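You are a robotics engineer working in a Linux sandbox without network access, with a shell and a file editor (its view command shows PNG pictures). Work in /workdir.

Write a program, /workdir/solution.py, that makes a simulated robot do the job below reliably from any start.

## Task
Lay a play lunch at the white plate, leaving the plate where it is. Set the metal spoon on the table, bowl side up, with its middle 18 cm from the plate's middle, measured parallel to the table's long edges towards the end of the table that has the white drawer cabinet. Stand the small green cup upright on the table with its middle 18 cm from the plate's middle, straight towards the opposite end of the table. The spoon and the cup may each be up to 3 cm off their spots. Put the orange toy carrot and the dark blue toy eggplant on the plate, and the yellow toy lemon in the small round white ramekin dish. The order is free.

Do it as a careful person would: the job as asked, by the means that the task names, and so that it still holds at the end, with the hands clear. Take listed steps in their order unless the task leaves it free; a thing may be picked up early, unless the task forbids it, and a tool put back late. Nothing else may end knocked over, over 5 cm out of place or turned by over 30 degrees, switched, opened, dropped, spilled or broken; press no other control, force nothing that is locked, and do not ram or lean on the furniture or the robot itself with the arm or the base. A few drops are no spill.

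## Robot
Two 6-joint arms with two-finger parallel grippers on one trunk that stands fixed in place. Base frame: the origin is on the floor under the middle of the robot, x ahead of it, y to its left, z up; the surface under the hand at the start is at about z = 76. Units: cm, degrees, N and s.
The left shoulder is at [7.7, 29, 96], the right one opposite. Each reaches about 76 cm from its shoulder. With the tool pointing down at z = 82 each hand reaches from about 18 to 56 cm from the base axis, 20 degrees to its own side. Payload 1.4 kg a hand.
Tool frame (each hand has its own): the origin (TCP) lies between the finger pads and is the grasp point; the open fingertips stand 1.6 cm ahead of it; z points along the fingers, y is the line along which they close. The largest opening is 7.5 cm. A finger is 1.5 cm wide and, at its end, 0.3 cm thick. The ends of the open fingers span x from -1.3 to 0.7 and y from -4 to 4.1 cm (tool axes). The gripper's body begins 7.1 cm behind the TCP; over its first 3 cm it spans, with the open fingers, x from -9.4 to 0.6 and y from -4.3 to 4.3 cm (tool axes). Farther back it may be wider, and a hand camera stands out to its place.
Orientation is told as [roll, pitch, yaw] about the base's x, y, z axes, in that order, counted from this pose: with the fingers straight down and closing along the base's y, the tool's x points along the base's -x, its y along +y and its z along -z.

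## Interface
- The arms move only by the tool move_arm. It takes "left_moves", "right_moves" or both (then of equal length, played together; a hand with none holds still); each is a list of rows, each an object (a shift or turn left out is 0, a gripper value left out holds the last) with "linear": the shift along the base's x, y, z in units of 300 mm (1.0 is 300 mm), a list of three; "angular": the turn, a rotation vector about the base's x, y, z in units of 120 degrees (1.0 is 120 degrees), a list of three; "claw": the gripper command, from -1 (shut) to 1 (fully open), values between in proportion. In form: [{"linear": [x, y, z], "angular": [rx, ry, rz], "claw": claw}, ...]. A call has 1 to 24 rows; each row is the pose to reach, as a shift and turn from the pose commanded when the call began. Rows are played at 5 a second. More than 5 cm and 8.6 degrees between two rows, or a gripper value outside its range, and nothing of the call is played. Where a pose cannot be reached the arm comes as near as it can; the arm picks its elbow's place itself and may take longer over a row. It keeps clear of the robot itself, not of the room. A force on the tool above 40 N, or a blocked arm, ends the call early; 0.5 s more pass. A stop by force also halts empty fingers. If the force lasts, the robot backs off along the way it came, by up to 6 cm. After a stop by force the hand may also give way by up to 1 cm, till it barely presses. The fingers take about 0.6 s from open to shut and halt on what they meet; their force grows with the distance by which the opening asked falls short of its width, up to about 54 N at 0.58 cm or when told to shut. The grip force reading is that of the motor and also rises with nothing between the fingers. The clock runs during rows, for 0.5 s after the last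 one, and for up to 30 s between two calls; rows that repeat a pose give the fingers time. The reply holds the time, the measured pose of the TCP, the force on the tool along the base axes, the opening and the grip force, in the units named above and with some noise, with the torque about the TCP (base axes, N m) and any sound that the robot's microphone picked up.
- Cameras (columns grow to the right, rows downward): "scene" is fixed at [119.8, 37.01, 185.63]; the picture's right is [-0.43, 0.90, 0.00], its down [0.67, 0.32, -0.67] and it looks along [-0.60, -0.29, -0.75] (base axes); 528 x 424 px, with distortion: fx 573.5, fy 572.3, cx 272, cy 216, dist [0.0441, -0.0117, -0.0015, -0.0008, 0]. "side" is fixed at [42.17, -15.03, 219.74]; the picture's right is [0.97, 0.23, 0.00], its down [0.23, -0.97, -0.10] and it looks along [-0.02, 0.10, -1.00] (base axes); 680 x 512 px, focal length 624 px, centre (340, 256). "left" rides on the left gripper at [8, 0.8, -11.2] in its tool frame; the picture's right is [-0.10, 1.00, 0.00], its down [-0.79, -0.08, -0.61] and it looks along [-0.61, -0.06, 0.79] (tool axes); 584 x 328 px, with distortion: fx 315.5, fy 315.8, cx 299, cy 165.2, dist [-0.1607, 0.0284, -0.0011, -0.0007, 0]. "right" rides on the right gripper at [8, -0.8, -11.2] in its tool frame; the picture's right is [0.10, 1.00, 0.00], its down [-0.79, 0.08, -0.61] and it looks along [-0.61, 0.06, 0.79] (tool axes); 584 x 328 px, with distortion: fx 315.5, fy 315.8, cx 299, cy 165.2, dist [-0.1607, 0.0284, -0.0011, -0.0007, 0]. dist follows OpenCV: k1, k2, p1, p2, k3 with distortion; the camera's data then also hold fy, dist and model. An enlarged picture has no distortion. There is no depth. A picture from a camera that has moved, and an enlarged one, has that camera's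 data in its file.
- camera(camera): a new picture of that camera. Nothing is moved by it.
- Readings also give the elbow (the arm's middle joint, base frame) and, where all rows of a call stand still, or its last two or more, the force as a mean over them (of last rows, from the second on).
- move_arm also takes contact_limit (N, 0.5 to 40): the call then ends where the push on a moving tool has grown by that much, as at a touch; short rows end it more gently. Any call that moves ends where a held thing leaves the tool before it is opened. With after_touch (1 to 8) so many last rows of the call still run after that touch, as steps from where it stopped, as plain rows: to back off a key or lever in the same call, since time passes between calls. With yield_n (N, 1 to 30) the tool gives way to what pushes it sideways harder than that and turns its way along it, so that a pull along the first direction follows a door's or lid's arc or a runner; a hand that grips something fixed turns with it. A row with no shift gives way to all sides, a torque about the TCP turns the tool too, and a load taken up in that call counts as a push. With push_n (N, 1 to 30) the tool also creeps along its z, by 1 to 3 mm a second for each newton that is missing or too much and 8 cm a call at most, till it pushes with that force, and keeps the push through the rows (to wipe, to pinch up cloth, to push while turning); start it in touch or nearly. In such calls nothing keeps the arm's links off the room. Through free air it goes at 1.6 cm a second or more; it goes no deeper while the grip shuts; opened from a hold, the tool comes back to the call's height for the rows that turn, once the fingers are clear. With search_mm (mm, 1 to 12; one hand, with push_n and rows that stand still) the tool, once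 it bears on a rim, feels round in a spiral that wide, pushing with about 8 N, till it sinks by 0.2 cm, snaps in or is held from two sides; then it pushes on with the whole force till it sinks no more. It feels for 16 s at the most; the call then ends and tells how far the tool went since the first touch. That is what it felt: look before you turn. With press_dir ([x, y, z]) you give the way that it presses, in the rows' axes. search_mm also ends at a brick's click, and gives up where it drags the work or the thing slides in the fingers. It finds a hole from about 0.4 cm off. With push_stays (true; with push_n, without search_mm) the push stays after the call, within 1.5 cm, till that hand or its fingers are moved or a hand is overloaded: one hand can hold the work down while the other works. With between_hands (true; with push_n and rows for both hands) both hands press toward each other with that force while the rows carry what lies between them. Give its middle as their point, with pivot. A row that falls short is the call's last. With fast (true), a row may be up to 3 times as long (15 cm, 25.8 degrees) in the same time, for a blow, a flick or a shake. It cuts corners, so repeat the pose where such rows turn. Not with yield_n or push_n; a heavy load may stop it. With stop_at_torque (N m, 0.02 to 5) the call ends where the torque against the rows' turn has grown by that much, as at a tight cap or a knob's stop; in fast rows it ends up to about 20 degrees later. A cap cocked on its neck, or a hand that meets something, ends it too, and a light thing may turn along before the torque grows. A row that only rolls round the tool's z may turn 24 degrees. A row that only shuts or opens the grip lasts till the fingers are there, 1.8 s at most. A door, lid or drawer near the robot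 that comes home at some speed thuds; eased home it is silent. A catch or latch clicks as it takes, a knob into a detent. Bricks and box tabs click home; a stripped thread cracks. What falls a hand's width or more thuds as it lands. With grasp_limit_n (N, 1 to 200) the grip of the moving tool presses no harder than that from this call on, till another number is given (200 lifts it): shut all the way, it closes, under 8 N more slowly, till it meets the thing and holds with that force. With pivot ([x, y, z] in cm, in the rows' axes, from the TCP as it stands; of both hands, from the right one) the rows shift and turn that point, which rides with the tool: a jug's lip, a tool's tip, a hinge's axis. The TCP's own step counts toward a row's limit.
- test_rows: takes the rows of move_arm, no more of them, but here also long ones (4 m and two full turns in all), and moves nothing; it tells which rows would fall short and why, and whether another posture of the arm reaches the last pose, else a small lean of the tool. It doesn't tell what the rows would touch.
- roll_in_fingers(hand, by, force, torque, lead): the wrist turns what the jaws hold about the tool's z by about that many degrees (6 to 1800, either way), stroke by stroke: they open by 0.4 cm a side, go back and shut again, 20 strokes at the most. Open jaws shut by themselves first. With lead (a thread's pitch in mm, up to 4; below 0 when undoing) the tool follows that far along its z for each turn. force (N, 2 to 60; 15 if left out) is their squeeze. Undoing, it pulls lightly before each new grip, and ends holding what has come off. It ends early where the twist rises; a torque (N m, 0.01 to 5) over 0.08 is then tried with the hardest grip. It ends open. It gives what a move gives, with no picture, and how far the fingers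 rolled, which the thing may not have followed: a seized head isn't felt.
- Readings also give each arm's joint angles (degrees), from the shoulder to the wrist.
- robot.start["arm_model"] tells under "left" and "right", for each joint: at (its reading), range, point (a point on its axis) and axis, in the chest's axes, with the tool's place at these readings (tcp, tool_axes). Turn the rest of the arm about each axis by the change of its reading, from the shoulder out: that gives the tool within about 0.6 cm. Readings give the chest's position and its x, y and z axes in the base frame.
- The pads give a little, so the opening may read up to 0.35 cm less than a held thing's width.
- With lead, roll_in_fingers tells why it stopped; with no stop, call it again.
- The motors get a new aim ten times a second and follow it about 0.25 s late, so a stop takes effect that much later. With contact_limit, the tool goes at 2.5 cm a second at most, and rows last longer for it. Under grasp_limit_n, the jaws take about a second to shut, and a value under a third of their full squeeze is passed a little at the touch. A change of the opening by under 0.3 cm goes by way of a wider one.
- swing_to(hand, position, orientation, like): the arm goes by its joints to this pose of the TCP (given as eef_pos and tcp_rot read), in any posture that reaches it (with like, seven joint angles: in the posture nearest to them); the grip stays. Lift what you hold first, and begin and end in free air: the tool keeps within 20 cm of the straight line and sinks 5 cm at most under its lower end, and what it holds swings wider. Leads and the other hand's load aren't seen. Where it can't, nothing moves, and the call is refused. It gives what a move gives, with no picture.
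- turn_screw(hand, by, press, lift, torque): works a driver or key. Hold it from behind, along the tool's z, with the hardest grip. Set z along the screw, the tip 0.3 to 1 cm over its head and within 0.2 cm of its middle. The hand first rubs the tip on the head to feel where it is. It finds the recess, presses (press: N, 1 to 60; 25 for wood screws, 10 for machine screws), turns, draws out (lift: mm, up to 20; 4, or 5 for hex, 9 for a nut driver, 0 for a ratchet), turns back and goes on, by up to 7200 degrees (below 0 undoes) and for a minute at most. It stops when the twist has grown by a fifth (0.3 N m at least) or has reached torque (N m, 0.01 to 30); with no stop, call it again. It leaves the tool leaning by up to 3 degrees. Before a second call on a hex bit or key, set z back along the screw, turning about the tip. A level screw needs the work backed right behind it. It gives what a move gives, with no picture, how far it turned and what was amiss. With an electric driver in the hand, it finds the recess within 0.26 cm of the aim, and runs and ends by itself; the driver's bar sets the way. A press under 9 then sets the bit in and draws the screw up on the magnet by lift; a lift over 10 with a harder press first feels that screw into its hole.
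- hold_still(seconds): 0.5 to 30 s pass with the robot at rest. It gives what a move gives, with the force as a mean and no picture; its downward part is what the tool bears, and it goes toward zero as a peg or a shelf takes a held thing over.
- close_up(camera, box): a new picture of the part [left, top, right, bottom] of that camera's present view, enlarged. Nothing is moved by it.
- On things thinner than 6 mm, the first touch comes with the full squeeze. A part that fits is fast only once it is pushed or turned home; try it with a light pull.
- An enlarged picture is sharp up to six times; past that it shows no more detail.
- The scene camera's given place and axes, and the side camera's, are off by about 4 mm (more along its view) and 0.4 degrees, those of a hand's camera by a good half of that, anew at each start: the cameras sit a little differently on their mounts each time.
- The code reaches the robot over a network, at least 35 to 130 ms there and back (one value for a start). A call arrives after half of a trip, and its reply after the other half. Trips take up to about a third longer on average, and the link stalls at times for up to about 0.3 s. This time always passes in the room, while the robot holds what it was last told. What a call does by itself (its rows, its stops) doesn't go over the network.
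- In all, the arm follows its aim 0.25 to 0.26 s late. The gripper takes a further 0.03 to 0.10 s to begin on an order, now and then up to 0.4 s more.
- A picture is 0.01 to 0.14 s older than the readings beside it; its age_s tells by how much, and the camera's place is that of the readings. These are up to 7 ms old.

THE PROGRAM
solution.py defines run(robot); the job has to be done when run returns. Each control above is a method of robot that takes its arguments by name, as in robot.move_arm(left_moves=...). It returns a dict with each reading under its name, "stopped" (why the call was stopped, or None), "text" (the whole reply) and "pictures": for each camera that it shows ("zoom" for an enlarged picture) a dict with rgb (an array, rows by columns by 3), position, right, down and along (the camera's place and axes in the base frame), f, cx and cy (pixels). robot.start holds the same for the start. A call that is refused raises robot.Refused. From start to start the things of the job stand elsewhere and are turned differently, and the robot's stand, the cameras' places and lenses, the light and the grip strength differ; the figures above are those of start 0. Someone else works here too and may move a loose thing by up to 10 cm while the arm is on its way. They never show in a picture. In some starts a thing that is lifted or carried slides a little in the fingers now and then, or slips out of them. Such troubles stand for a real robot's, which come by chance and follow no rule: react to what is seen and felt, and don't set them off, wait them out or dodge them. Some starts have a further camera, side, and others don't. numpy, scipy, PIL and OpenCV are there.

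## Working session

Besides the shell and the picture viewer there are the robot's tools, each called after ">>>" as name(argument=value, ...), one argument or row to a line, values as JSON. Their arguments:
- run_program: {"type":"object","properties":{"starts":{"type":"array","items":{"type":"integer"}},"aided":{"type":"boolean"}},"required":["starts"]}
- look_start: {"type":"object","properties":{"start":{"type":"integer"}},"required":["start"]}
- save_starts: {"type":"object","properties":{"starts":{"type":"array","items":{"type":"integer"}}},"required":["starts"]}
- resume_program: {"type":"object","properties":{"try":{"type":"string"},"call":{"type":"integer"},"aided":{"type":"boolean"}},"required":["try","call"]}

Start 0 reads:
time_s: 0.0
left_eef_pos: [30.95, 12.45, 97.89]
left_tcp_rot: [-1.0, -0.6, -0.1]
left_ft_force: [-0.2, 0.2, 1.0]
left_moment: [-0.03, 0.0, 0.0]
left_grip_width: 7.48
left_finger_force: 0.0
left_joint angles: [30.6, 14.4, 0.0, 88.5, 76.1, 89.5, 30.5]
left_elbow: [13.35, 25.55, 121.41]
right_eef_pos: [26.29, -7.63, 97.71]
right_tcp_rot: [0.2, -0.4, 0.1]
right_ft_force: [0.2, 0.8, -0.5]
right_moment: [-0.02, 0.0, 0.01]
right_grip_width: 7.51
right_finger_force: 0.1
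right_joint angles: [42.3, 12.9, 0.0, 90.7, 75.9, 90.1, 42.1]
right_elbow: [11.79, -24.7, 121.82]
chest position: [-0.01, 0.01, 96.01]
chest axes: [[1.0, 0.0, 0.0], [0.0, 1.0, 0.0], [0.0, 0.0, 1.0]]
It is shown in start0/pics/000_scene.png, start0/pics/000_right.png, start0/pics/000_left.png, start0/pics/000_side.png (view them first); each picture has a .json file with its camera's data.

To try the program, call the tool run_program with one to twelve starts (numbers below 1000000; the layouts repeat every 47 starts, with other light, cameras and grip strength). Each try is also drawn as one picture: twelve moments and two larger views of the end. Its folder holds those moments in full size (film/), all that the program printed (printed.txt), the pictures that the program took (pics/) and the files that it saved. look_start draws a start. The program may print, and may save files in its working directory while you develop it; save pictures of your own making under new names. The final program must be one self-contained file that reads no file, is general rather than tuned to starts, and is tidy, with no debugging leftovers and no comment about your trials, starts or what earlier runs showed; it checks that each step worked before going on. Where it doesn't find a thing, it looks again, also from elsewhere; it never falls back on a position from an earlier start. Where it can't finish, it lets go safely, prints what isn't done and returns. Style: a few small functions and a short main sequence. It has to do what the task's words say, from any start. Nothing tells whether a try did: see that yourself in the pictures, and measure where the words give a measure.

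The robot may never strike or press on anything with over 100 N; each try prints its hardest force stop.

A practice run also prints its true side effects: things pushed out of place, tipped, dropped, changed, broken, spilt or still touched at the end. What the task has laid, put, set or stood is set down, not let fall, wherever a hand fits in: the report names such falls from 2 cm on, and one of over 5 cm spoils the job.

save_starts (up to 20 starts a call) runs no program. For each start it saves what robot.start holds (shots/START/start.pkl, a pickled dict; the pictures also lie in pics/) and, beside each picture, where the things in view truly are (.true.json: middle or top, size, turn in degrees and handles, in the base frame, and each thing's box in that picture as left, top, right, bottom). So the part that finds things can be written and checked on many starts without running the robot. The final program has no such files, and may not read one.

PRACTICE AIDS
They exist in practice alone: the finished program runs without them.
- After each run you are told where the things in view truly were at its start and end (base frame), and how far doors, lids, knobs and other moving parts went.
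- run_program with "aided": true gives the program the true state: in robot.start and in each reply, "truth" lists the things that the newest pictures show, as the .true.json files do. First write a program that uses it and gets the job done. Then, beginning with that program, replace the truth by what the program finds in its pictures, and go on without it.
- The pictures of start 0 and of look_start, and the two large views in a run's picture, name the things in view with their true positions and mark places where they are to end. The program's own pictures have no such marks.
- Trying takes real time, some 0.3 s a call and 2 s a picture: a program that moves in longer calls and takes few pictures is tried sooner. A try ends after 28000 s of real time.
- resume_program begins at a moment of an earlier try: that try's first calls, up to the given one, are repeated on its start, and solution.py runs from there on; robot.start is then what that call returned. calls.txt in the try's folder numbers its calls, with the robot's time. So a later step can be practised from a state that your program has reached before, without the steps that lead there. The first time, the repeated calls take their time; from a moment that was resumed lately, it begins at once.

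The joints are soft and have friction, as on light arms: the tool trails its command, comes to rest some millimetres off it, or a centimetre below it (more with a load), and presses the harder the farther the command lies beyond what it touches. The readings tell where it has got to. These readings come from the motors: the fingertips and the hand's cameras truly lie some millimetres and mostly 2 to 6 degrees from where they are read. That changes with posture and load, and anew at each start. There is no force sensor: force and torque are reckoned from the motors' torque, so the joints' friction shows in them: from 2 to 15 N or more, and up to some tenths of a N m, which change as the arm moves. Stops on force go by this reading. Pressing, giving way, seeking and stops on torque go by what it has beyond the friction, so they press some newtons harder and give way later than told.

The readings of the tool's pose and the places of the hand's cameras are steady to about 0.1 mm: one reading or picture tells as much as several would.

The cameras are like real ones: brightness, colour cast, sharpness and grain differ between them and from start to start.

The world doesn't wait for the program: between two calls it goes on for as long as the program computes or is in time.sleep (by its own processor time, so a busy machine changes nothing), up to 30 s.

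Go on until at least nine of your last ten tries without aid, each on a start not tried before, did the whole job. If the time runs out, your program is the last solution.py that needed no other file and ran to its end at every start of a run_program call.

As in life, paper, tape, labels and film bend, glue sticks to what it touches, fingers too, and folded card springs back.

```bash
cd /workdir; ls -laR . | head -50; nproc; free -g; python3 -c "import sys, numpy, scipy, cv2, PIL; print(sys.version, numpy.__version__, scipy.__version__, cv2.__version__, PIL.__version__)"; pip list 2>/dev/null
```

```text
.:
total 16
drwxr-xr-x  4 agent agent 4096 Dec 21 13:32 .
drwxr-xr-x 22 root  root  4096 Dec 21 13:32 ..
drwxr-xr-x  2 agent agent 4096 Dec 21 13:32 pics
drwxr-xr-x  3 agent agent 4096 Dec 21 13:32 start0

./pics:
total 8
drwxr-xr-x 2 agent agent 4096 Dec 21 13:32 .
drwxr-xr-x 4 agent agent 4096 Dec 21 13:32 ..

./start0:
total 12
drwxr-xr-x 3 agent agent 4096 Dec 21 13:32 .
drwxr-xr-x 4 agent agent 4096 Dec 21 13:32 ..
drwxr-xr-x 2 agent agent 4096 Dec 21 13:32 pics

./start0/pics:
total 1268
drwxr-xr-x 2 agent agent   4096 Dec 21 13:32 .
drwxr-xr-x 3 agent agent   4096 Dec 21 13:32 ..
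-rw-r--r-- 1 agent agent    278 Jan  1  1970 000_left.json
-rw-r--r-- 1 agent agent 247460 Jan  1  1970 000_left.png
-rw-r--r-- 1 agent agent    273 Jan  1  1970 000_right.json
-rw-r--r-- 1 agent agent 237091 Jan  1  1970 000_right.png
-rw-r--r-- 1 agent agent    275 Jan  1  1970 000_scene.json
-rw-r--r-- 1 agent agent 322737 Jan  1  1970 000_scene.png
-rw-r--r-- 1 agent agent    195 Jan  1  1970 000_side.json
-rw-r--r-- 1 agent agent 460852 Jan  1  1970 000_side.png
2
               total        used        free      shared  buff/cache   available
Mem:               3           0           3           0           0           3
Swap:              0           0           0
3.13.15 (main, Aug  5 2026, 12:25:43) [GCC 15.3.0] 2.3.5 1.16.1 4.12.0 12.3.0
```

View /workdir/start0/pics/000_scene.png

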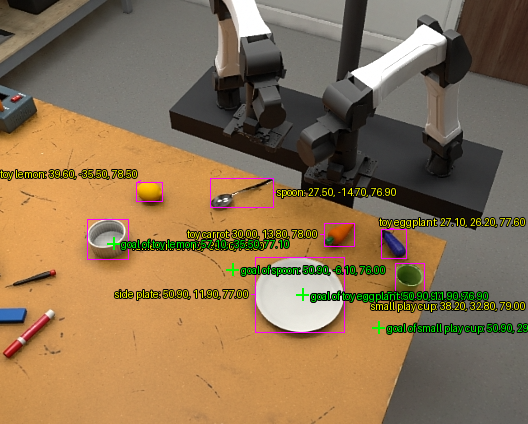

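View /workdir/start0/pics/000_side.png

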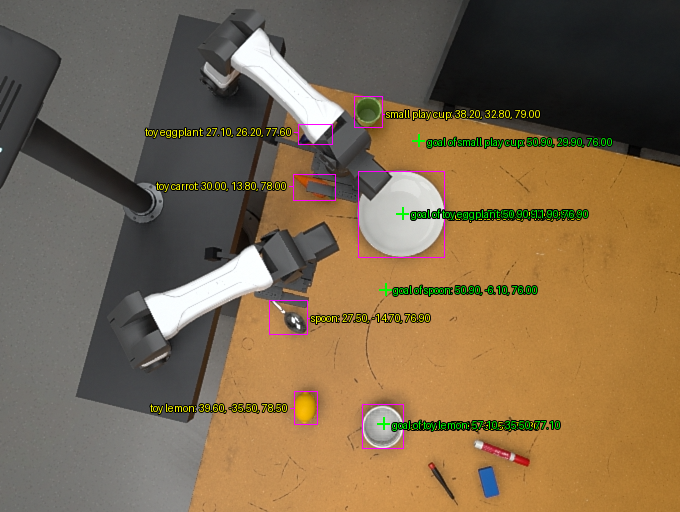

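View /workdir/start0/pics/000_left.png

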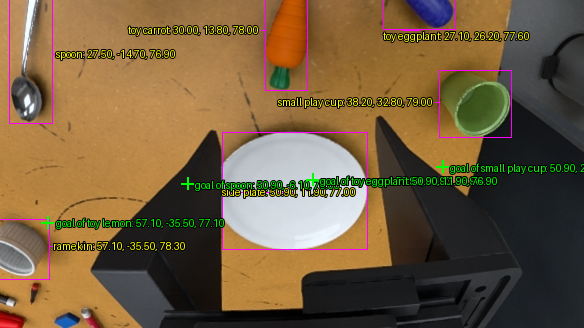

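View /workdir/start0/pics/000_right.png

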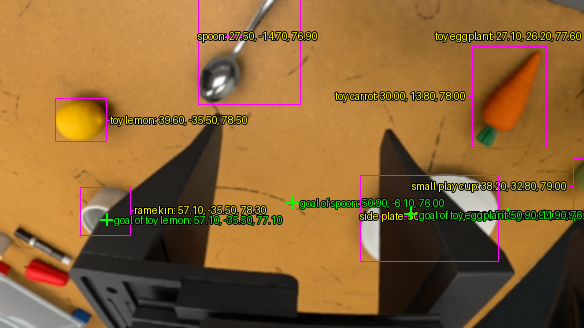

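>>> save_starts(
  starts=[0,1,2,3,4,5,6,7,8,9,10,11,12,13,14,15,16,17,18,19],
)

```text
shots/0: start.pkl, pics/000_scene.true.json, pics/000_right.true.json, pics/000_left.true.json, pics/000_side.true.json
shots/1: start.pkl, pics/000_scene.true.json, pics/000_right.true.json, pics/000_left.true.json, pics/000_side.true.json
shots/2: start.pkl, pics/000_scene.true.json, pics/000_right.true.json, pics/000_left.true.json, pics/000_side.true.json
shots/3: start.pkl, pics/000_scene.true.json, pics/000_right.true.json, pics/000_left.true.json, pics/000_side.true.json
shots/4: start.pkl, pics/000_scene.true.json, pics/000_right.true.json, pics/000_left.true.json, pics/000_side.true.json
shots/5: start.pkl, pics/000_scene.true.json, pics/000_right.true.json, pics/000_left.true.json, pics/000_side.true.json
shots/6: start.pkl, pics/000_scene.true.json, pics/000_right.true.json, pics/000_left.true.json, pics/000_side.true.json
shots/7: start.pkl, pics/000_scene.true.json, pics/000_right.true.json, pics/000_left.true.json, pics/000_side.true.json
shots/8: start.pkl, pics/000_scene.true.json, pics/000_right.true.json, pics/000_left.true.json, pics/000_side.true.json
shots/9: start.pkl, pics/000_scene.true.json, pics/000_right.true.json, pics/000_left.true.json, pics/000_side.true.json
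shots/10: start.pkl, pics/000_scene.true.json, pics/000_right.true.json, pics/000_left.true.json, pics/000_side.true.json
shots/11: start.pkl, pics/000_scene.true.json, pics/000_right.true.json, pics/000_left.true.json, pics/000_side.true.json
shots/12: start.pkl, pics/000_scene.true.json, pics/000_right.true.json, pics/000_left.true.json, pics/000_side.true.json
shots/13: start.pkl, pics/000_scene.true.json, pics/000_right.true.json, pics/000_left.true.json, pics/000_side.true.json
shots/14: start.pkl, pics/000_scene.true.json, pics/000_right.true.json, pics/000_left.true.json, pics/000_side.true.json
shots/15: start.pkl, pics/000_scene.true.json, pics/000_right.true.json, pics/000_left.true.json, pics/000_side.true.json
shots/16: start.pkl, pics/000_scene.true.json, pics/000_right.true.json, pics/000_left.true.json, pics/000_side.true.json
shots/17: start.pkl, pics/000_scene.true.json, pics/000_right.true.json, pics/000_left.true.json, pics/000_side.true.json
shots/18: start.pkl, pics/000_scene.true.json, pics/000_right.true.json, pics/000_left.true.json, pics/000_side.true.json
shots/19: start.pkl, pics/000_scene.true.json, pics/000_right.true.json, pics/000_left.true.json, pics/000_side.true.json
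```

```bash
cd /workdir; for f in start0/pics/*.json; do echo $f; cat $f; echo; done
```

```text
start0/pics/000_left.json
{"position": [22.95, 13.41, 108.96], "right": [0.1009, 0.9948, -0.0163], "down": [0.7789, -0.0688, 0.6233], "along": [0.6189, -0.0757, -0.7818], "f": 315.5, "cx": 299.0, "cy": 165.2, "fy": 315.8, "dist": [-0.1607, 0.0284, -0.0011, -0.0007, 0], "model": "radial", "age_s": 0.039}
start0/pics/000_right.json
{"position": [18.22, -8.46, 108.78], "right": [-0.0987, 0.9951, 0.0024], "down": [0.7815, 0.076, 0.6192], "along": [0.6161, 0.063, -0.7852], "f": 315.5, "cx": 299.0, "cy": 165.2, "fy": 315.8, "dist": [-0.1607, 0.0284, -0.0011, -0.0007, 0], "model": "radial", "age_s": 0.02}
start0/pics/000_scene.json
{"position": [119.8, 37.01, 185.63], "right": [-0.4319, 0.9019, 0.0], "down": [0.6729, 0.3223, -0.6659], "along": [-0.6006, -0.2876, -0.7461], "f": 573.5, "cx": 272.0, "cy": 216.0, "fy": 572.3, "dist": [0.0441, -0.0117, -0.0015, -0.0008, 0], "model": "radial", "age_s": 0.09}
start0/pics/000_side.json
{"position": [42.17, -15.03, 219.74], "right": [0.974, 0.2264, 0.0], "down": [0.2253, -0.9692, -0.0992], "along": [-0.0225, 0.0966, -0.9951], "f": 624.2, "cx": 340.0, "cy": 256.0, "age_s": 0.077}
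```

>>> save_starts(
  starts=[20,21,22,23,24,25,26,27,28,29,30,31,32,33],
)

```text
shots/20: start.pkl, pics/000_scene.true.json, pics/000_right.true.json, pics/000_left.true.json, pics/000_side.true.json
shots/21: start.pkl, pics/000_scene.true.json, pics/000_right.true.json, pics/000_left.true.json, pics/000_side.true.json
shots/22: start.pkl, pics/000_scene.true.json, pics/000_right.true.json, pics/000_left.true.json, pics/000_side.true.json
shots/23: start.pkl, pics/000_scene.true.json, pics/000_right.true.json, pics/000_left.true.json, pics/000_side.true.json
shots/24: start.pkl, pics/000_scene.true.json, pics/000_right.true.json, pics/000_left.true.json, pics/000_side.true.json
shots/25: start.pkl, pics/000_scene.true.json, pics/000_right.true.json, pics/000_left.true.json, pics/000_side.true.json
shots/26: start.pkl, pics/000_scene.true.json, pics/000_right.true.json, pics/000_left.true.json, pics/000_side.true.json
shots/27: start.pkl, pics/000_scene.true.json, pics/000_right.true.json, pics/000_left.true.json, pics/000_side.true.json
shots/28: start.pkl, pics/000_scene.true.json, pics/000_right.true.json, pics/000_left.true.json, pics/000_side.true.json
shots/29: start.pkl, pics/000_scene.true.json, pics/000_right.true.json, pics/000_left.true.json, pics/000_side.true.json
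shots/30: start.pkl, pics/000_scene.true.json, pics/000_right.true.json, pics/000_left.true.json, pics/000_side.true.json
shots/31: start.pkl, pics/000_scene.true.json, pics/000_right.true.json, pics/000_left.true.json, pics/000_side.true.json
shots/32: start.pkl, pics/000_scene.true.json, pics/000_right.true.json, pics/000_left.true.json, pics/000_side.true.json
shots/33: start.pkl, pics/000_scene.true.json, pics/000_right.true.json, pics/000_left.true.json, pics/000_side.true.json
```

```bash
cd /workdir; ls shots/0 shots/0/pics; cat shots/0/pics/000_scene.true.json; echo; cat shots/0/pics/000_side.true.json; echo; python3 -c "
import pickle
s=pickle.load(open('shots/0/start.pkl','rb'))
for k,v in s.items():
    if k=='pictures':
        for c,p in v.items(): print(c,{a:(b if a!='rgb' else b.shape) for a,b in p.items()})
    else: print(k,repr(v))
"
```

```text
shots/0:
pics
start.pkl

shots/0/pics:
000_left.json
000_left.png
000_left.true.json
000_right.json
000_right.png
000_right.true.json
000_scene.json
000_scene.png
000_scene.true.json
000_side.json
000_side.png
000_side.true.json
{"time_s": 0.0, "things": [{"name": "spoon", "centre": [27.5, -14.7, 76.9], "size": [18.9, 3.9, 1.8], "yaw": -30.0, "tilt": 0, "foot_top_z": [76.0, 77.8], "handles": [[25.2, -13.4, 76.8]], "box": [210, 178, 273, 207]}, {"name": "work table", "top": [80.0, -25.0, 76.0], "size": [116.0, 60.0], "yaw": -90.0}, {"name": "small play cup", "centre": [38.2, 32.8, 79.0], "size": [6.2, 6.0, 6.0], "yaw": 3.0, "tilt": 0, "foot_top_z": [76.0, 82.0], "box": [395, 263, 424, 297]}, {"name": "toy carrot", "centre": [30.0, 13.8, 78.0], "size": [11.4, 4.0, 4.0], "yaw": -17.0, "tilt": 0, "foot_top_z": [76.0, 80.0], "box": [324, 223, 354, 246]}, {"name": "side plate", "centre": [50.9, 11.9, 77.0], "size":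 [20.0, 19.7, 2.0], "yaw": -90.0, "tilt": 0, "foot_top_z": [76.0, 78.0], "box": [255, 257, 344, 332]}, {"name": "toy eggplant", "centre": [27.1, 26.2, 77.6], "size": [9.1, 3.2, 3.1], "yaw": 48.0, "tilt": 0, "foot_top_z": [76.0, 79.1], "box": [381, 229, 406, 258]}, {"name": "toy lemon", "centre": [39.6, -35.5, 78.5], "size": [7.0, 5.1, 5.1], "yaw": -78.0, "tilt": 0, "foot_top_z": [76.0, 81.1], "box": [136, 182, 162, 201]}, {"name": "ramekin", "centre": [57.1, -35.5, 78.3], "size": [9.0, 8.8, 4.6], "yaw": 142.0, "tilt": 0, "foot_top_z": [76.0, 80.6], "box": [87, 219, 128, 259]}]}
{"time_s": 0.0, "things": [{"name": "spoon", "centre": [27.5, -14.7, 76.9], "size": [18.9, 3.9, 1.8], "yaw": -30.0, "tilt": 0, "foot_top_z": [76.0, 77.8], "handles": [[25.2, -13.4, 76.8]], "box": [269, 300, 307, 334]}, {"name": "work table", "top": [80.0, -25.0, 76.0], "size": [116.0, 60.0], "yaw": -90.0}, {"name": "small play cup", "centre": [38.2, 32.8, 79.0], "size": [6.2, 6.0, 6.0], "yaw": 3.0, "tilt": 0, "foot_top_z": [76.0, 82.0], "box": [354, 96, 382, 127]}, {"name": "toy carrot", "centre": [30.0, 13.8, 78.0], "size": [11.4, 4.0, 4.0], "yaw": -17.0, "tilt": 0, "foot_top_z": [76.0, 80.0], "box": [293, 174, 335, 200]}, {"name": "side plate", "centre": [50.9, 11.9, 77.0], "size": [20.0, 19.7, 2.0], "yaw": -90.0, "tilt": 0, "foot_top_z": [76.0, 78.0], "box": [358, 171, 444, 257]}, {"name": "toy eggplant", "centre": [27.1, 26.2, 77.6], "size": [9.1, 3.2, 3.1], "yaw": 48.0, "tilt": 0, "foot_top_z": [76.0, 79.1], "box": [298, 124, 332, 144]}, {"name": "toy lemon", "centre": [39.6, -35.5, 78.5], "size": [7.0, 5.1, 5.1], "yaw": -78.0, "tilt": 0, "foot_top_z": [76.0, 81.1], "box": [294, 391, 317, 424]}, {"name": "ramekin", "centre": [57.1, -35.5, 78.3], "size": [9.0, 8.8, 4.6], "yaw": 142.0, "tilt":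 0, "foot_top_z": [76.0, 80.6], "box": [362, 404, 403, 448]}]}
stopped None
text 'time_s: 0.0\nleft_eef_pos: [30.95, 12.45, 97.89]\nleft_tcp_rot: [-1.0, -0.6, -0.1]\nleft_ft_force: [-0.2, 0.2, 1.0]\nleft_moment: [-0.03, 0.0, 0.0]\nleft_grip_width: 7.48\nleft_finger_force: 0.0\nleft_joint angles: [30.6, 14.4, 0.0, 88.5, 76.1, 89.5, 30.5]\nleft_elbow: [13.35, 25.55, 121.41]\nright_eef_pos: [26.29, -7.63, 97.71]\nright_tcp_rot: [0.2, -0.4, 0.1]\nright_ft_force: [0.2, 0.8, -0.5]\nright_moment: [-0.02, 0.0, 0.01]\nright_grip_width: 7.51\nright_finger_force: 0.1\nright_joint angles: [42.3, 12.9, 0.0, 90.7, 75.9, 90.1, 42.1]\nright_elbow: [11.79, -24.7, 121.82]\nchest position: [-0.01, 0.01, 96.01]\nchest axes: [[1.0, 0.0, 0.0], [0.0, 1.0, 0.0], [0.0, 0.0, 1.0]]'
time_s 0.0
left_eef_pos [30.95, 12.45, 97.89]
left_tcp_rot [-1.0, -0.6, -0.1]
left_ft_force [-0.2, 0.2, 1.0]
left_moment [-0.03, 0.0, 0.0]
left_grip_width 7.48
left_finger_force 0.0
left_joint angles [30.6, 14.4, 0.0, 88.5, 76.1, 89.5, 30.5]
left_elbow [13.35, 25.55, 121.41]
right_eef_pos [26.29, -7.63, 97.71]
right_tcp_rot [0.2, -0.4, 0.1]
right_ft_force [0.2, 0.8, -0.5]
right_moment [-0.02, 0.0, 0.01]
right_grip_width 7.51
right_finger_force 0.1
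right_joint angles [42.3, 12.9, 0.0, 90.7, 75.9, 90.1, 42.1]
right_elbow [11.79, -24.7, 121.82]
chest position [-0.01, 0.01, 96.01]
chest axes [[1.0, 0.0, 0.0], [0.0, 1.0, 0.0], [0.0, 0.0, 1.0]]
scene {'position': array([119.8 ,  37.01, 185.63]), 'right': array([-0.4319,  0.9019,  0.    ]), 'down': array([ 0.6729,  0.3223, -0.6659]), 'along': array([-0.6006, -0.2876, -0.7461]), 'f': 573.5, 'cx': 272.0, 'cy': 216.0, 'fy': 572.3, 'dist': array([ 0.0441, -0.0117, -0.0015, -0.0008,  0.    ]), 'model': 'radial', 'age_s': 0.09, 'rgb': (424, 528, 3)}
right {'position': array([ 18.22,  -8.46, 108.78]), 'right': array([-0.0987,  0.9951,  0.0024]), 'down': array([0.7815, 0.076 , 0.6192]), 'along': array([ 0.6161,  0.063 , -0.7852]), 'f': 315.5, 'cx': 299.0, 'cy': 165.2, 'fy': 315.8, 'dist': array([-0.1607,  0.0284, -0.0011, -0.0007,  0.    ]), 'model': 'radial', 'age_s': 0.02, 'rgb': (328, 584, 3)}
left {'position': array([ 22.95,  13.41, 108.96]), 'right': array([ 0.1009,  0.9948, -0.0163]), 'down': array([ 0.7789, -0.0688,  0.6233]), 'along': array([ 0.6189, -0.0757, -0.7818]), 'f': 315.5, 'cx': 299.0, 'cy': 165.2, 'fy': 315.8, 'dist': array([-0.1607,  0.0284, -0.0011, -0.0007,  0.    ]), 'model': 'radial', 'age_s': 0.039, 'rgb': (328, 584, 3)}
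side {'position': array([ 42.17, -15.03, 219.74]), 'right': array([0.974 , 0.2264, 0.    ]), 'down': array([ 0.2253, -0.9692, -0.0992]), 'along': array([-0.0225,  0.0966, -0.9951]), 'f': 624.2, 'cx': 340.0, 'cy': 256.0, 'age_s': 0.077, 'rgb': (512, 680, 3)}
arm_model {'left': {'at': [30.63, 14.37, 0.0, 88.48, 76.08, 89.47, 30.51], 'range': [[-148.0, 173.0], [-88.0, 118.0], [0.0, 0.0], [2.0, 175.0], [-88.0, 88.0], [2.0, 178.0], [-118.0, 118.0]], 'point': [[6.0, 30.0, -4.09], [7.72, 28.98, 0.0], [7.72, 28.98, 0.0], [13.36, 25.64, 25.57], [35.06, 12.79, 25.97], [38.58, 10.71, 18.65], [35.22, 12.66, 15.05]], 'axis': [[0.0, 0.0, -1.0], [0.5095, 0.8605, 0.0], [0.0, 0.0, 0.0], [0.5095, 0.8605, 0.0], [0.5095, 0.8605, 0.0], [0.8603, -0.5094, 0.0185], [-0.0112, 0.0175, 0.9998]], 'slides': [False, False, False, False, False, False, False], 'tcp': [30.96, 12.44, 1.9], 'tool_axes': [[-0.9999, 0.0021, -0.0112], [0.0023, 0.9998, -0.0174], [0.0112, -0.0175, -0.9998]]}, 'right': {'at': [42.28, 12.94, 0.0, 90.7, 75.91, 90.13, 42.14], 'range': [[-148.0, 173.0], [-88.0, 118.0], [0.0, 0.0], [2.0, 175.0], [-88.0, 88.0], [2.0, 178.0], [-118.0, 118.0]], 'point': [[6.0, -30.0, -4.09], [7.48, -28.65, 0.0], [7.48, -28.65, 0.0], [11.85, -24.68, 25.73], [30.51, -7.71, 25.79], [33.48, -5.01, 18.42], [30.58, -7.65, 14.86]], 'axis': [[0.0, 0.0, 1.0], [-0.6728, 0.7398, 0.0], [0.0, 0.0, 0.0], [-0.6728, 0.7398, 0.0], [-0.6728, 0.7398, 0.0], [-0.7398, -0.6728, -0.008], [0.0074, 0.0037, -1.0]], 'slides': [False, False, False, False, False, False, False], 'tcp': [26.28, -7.62, 1.72], 'tool_axes': [[-1.0, -0.0025, -0.0074], [-0.0025, 1.0, 0.0036], [0.0074, 0.0037, -1.0]]}}
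```

```bash
cd /workdir; mkdir -p dev; cat > dev/sheet.py <<'E'
import pickle,sys,numpy as np,cv2
from PIL import Image
def sheet(cam,starts,out,cols=4,scale=0.75):
    ims=[]
    for s in starts:
        d=pickle.load(open(f'shots/{s}/start.pkl','rb'))
        if cam in d['pictures']:
            im=d['pictures'][cam]['rgb'].copy()
        else: im=np.zeros((424,528,3),np.uint8)
        cv2.putText(im,str(s),(5,25),0,0.9,(255,0,0),2)
        ims.append(im)
    H=max(i.shape[0] for i in ims);W=max(i.shape[1] for i in ims)
    rows=(len(ims)+cols-1)//cols
    S=np.zeros((rows*H,cols*W,3),np.uint8)
    for k,i in enumerate(ims): S[k//cols*H:k//cols*H+i.shape[0],k%cols*W:k%cols*W+i.shape[1]]=i
    Image.fromarray(cv2.resize(S,None,fx=scale,fy=scale,interpolation=cv2.INTER_AREA)).save(out)
if __name__=='__main__':
    sheet('scene',range(0,12),'dev/s1.png',4,0.9)
    sheet('scene',range(12,24),'dev/s2.png',4,0.9)
    sheet('side',range(0,12),'dev/d1.png',4,0.7)
E
python3 dev/sheet.py; python3 - <<'E'
import json,pickle
for s in range(34):
    d=pickle.load(open(f'/workdir/shots/{s}/start.pkl','rb'))
    T={}
    for c in d['pictures']:
        for t in json.load(open(f'/workdir/shots/{s}/pics/000_{c}.true.json'))['things']: T[t['name']]=t
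    print(s,list(d['pictures']),d['pictures']['scene']['position'],d['pictures']['scene']['rgb'].shape, d['left_eef_pos'],d['right_eef_pos'])
    print('   ',' | '.join(f"{n.split()[-1]} {t.get('centre',t.get('top'))} {t['yaw']}" for n,t in sorted(T.items())))
E
```

```text
0 ['scene', 'right', 'left', 'side'] [119.8   37.01 185.63] (424, 528, 3) [30.95, 12.45, 97.89] [26.29, -7.63, 97.71]
    ramekin [57.1, -35.5, 78.3] 142.0 | plate [50.9, 11.9, 77.0] -90.0 | cup [38.2, 32.8, 79.0] 3.0 | spoon [27.5, -14.7, 76.9] -30.0 | carrot [30.0, 13.8, 78.0] -17.0 | eggplant [27.1, 26.2, 77.6] 48.0 | lemon [39.6, -35.5, 78.5] -78.0 | table [80.0, -25.0, 76.0] -90.0
1 ['scene', 'right', 'left', 'side'] [ 92.04  39.61 195.8 ] (424, 528, 3) [26.81, 6.15, 97.7] [30.49, -13.48, 97.7]
    ramekin [49.0, -45.2, 78.3] -69.0 | plate [66.5, 0.1, 77.0] -90.0 | cup [44.8, 17.0, 79.0] -137.0 | spoon [38.7, -12.5, 76.9] -30.0 | carrot [27.3, 9.6, 78.0] 89.0 | eggplant [30.6, 28.1, 77.6] -48.0 | lemon [34.7, -42.2, 78.5] -148.0 | table [80.0, -25.0, 76.0] -90.0
2 ['scene', 'right', 'left', 'side'] [149.73 -66.08 182.09] (424, 528, 3) [26.9, 4.65, 97.71] [33.39, -25.71, 97.72]
    ramekin [45.9, -39.6, 78.3] 46.0 | plate [68.0, -16.0, 77.0] -90.0 | cup [60.6, 27.1, 79.0] 134.0 | spoon [37.9, -11.4, 76.9] -30.0 | carrot [51.9, 4.5, 78.0] -24.0 | eggplant [39.2, 19.8, 77.6] 20.0 | lemon [32.2, -36.9, 78.5] -77.0 | table [90.0, -30.0, 76.0] -90.0
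3 ['scene', 'right', 'left', 'side'] [156.31 -14.29 173.1 ] (424, 528, 3) [24.8, 38.51, 101.27] [31.63, -34.54, 97.58]
    ramekin [68.9, 16.6, 78.3] -59.0 | plate [51.3, 50.8, 77.0] -45.0 | cup [12.4, 51.2, 79.0] 172.0 | spoon [38.0, 17.3, 76.9] 15.0 | carrot [23.5, 28.7, 78.0] 73.0 | eggplant [20.2, 43.1, 77.6] -169.0 | lemon [47.7, 3.8, 78.5] 140.0 | table [81.3, 46.0, 76.0] -45.0
4 ['scene', 'right', 'left', 'side'] [139.31  49.54 158.19] (424, 528, 3) [29.5, 15.52, 100.84] [30.97, -12.14, 97.73]
    ramekin [42.2, -44.4, 78.3] -74.0 | plate [57.4, 13.5, 77.0] -90.0 | cup [33.7, 34.0, 79.0] -98.0 | spoon [42.8, -17.5, 76.9] -30.0 | carrot [27.0, 6.8, 78.0] 3.0 | eggplant [24.2, 13.9, 77.6] -167.0 | lemon [24.5, -21.1, 78.5] 135.0 | table [80.0, -25.0, 76.0] -90.0
5 ['scene', 'right', 'left', 'side'] [141.58  30.92 164.59] (424, 528, 3) [26.53, 6.02, 97.7] [29.95, -14.61, 97.69]
    ramekin [47.2, -42.3, 78.3] -50.0 | plate [62.6, -3.8, 77.0] -90.0 | cup [46.2, 15.4, 79.0] -54.0 | spoon [27.9, -9.5, 76.9] -30.0 | carrot [29.8, 4.8, 78.0] 170.0 | eggplant [29.6, 25.1, 77.6] -152.0 | lemon [34.7, -34.0, 78.5] 103.0 | table [80.0, -30.0, 76.0] -90.0
6 ['scene', 'right', 'left', 'side'] [135.3   53.57 166.68] (424, 528, 3) [30.5, 13.15, 97.72] [27.46, -44.41, 97.61]Traceback (most recent call last):
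  File "<stdin>", line 8, in <module>
  File "<stdin>", line 8, in <genexpr>
KeyError: 'yaw'
```

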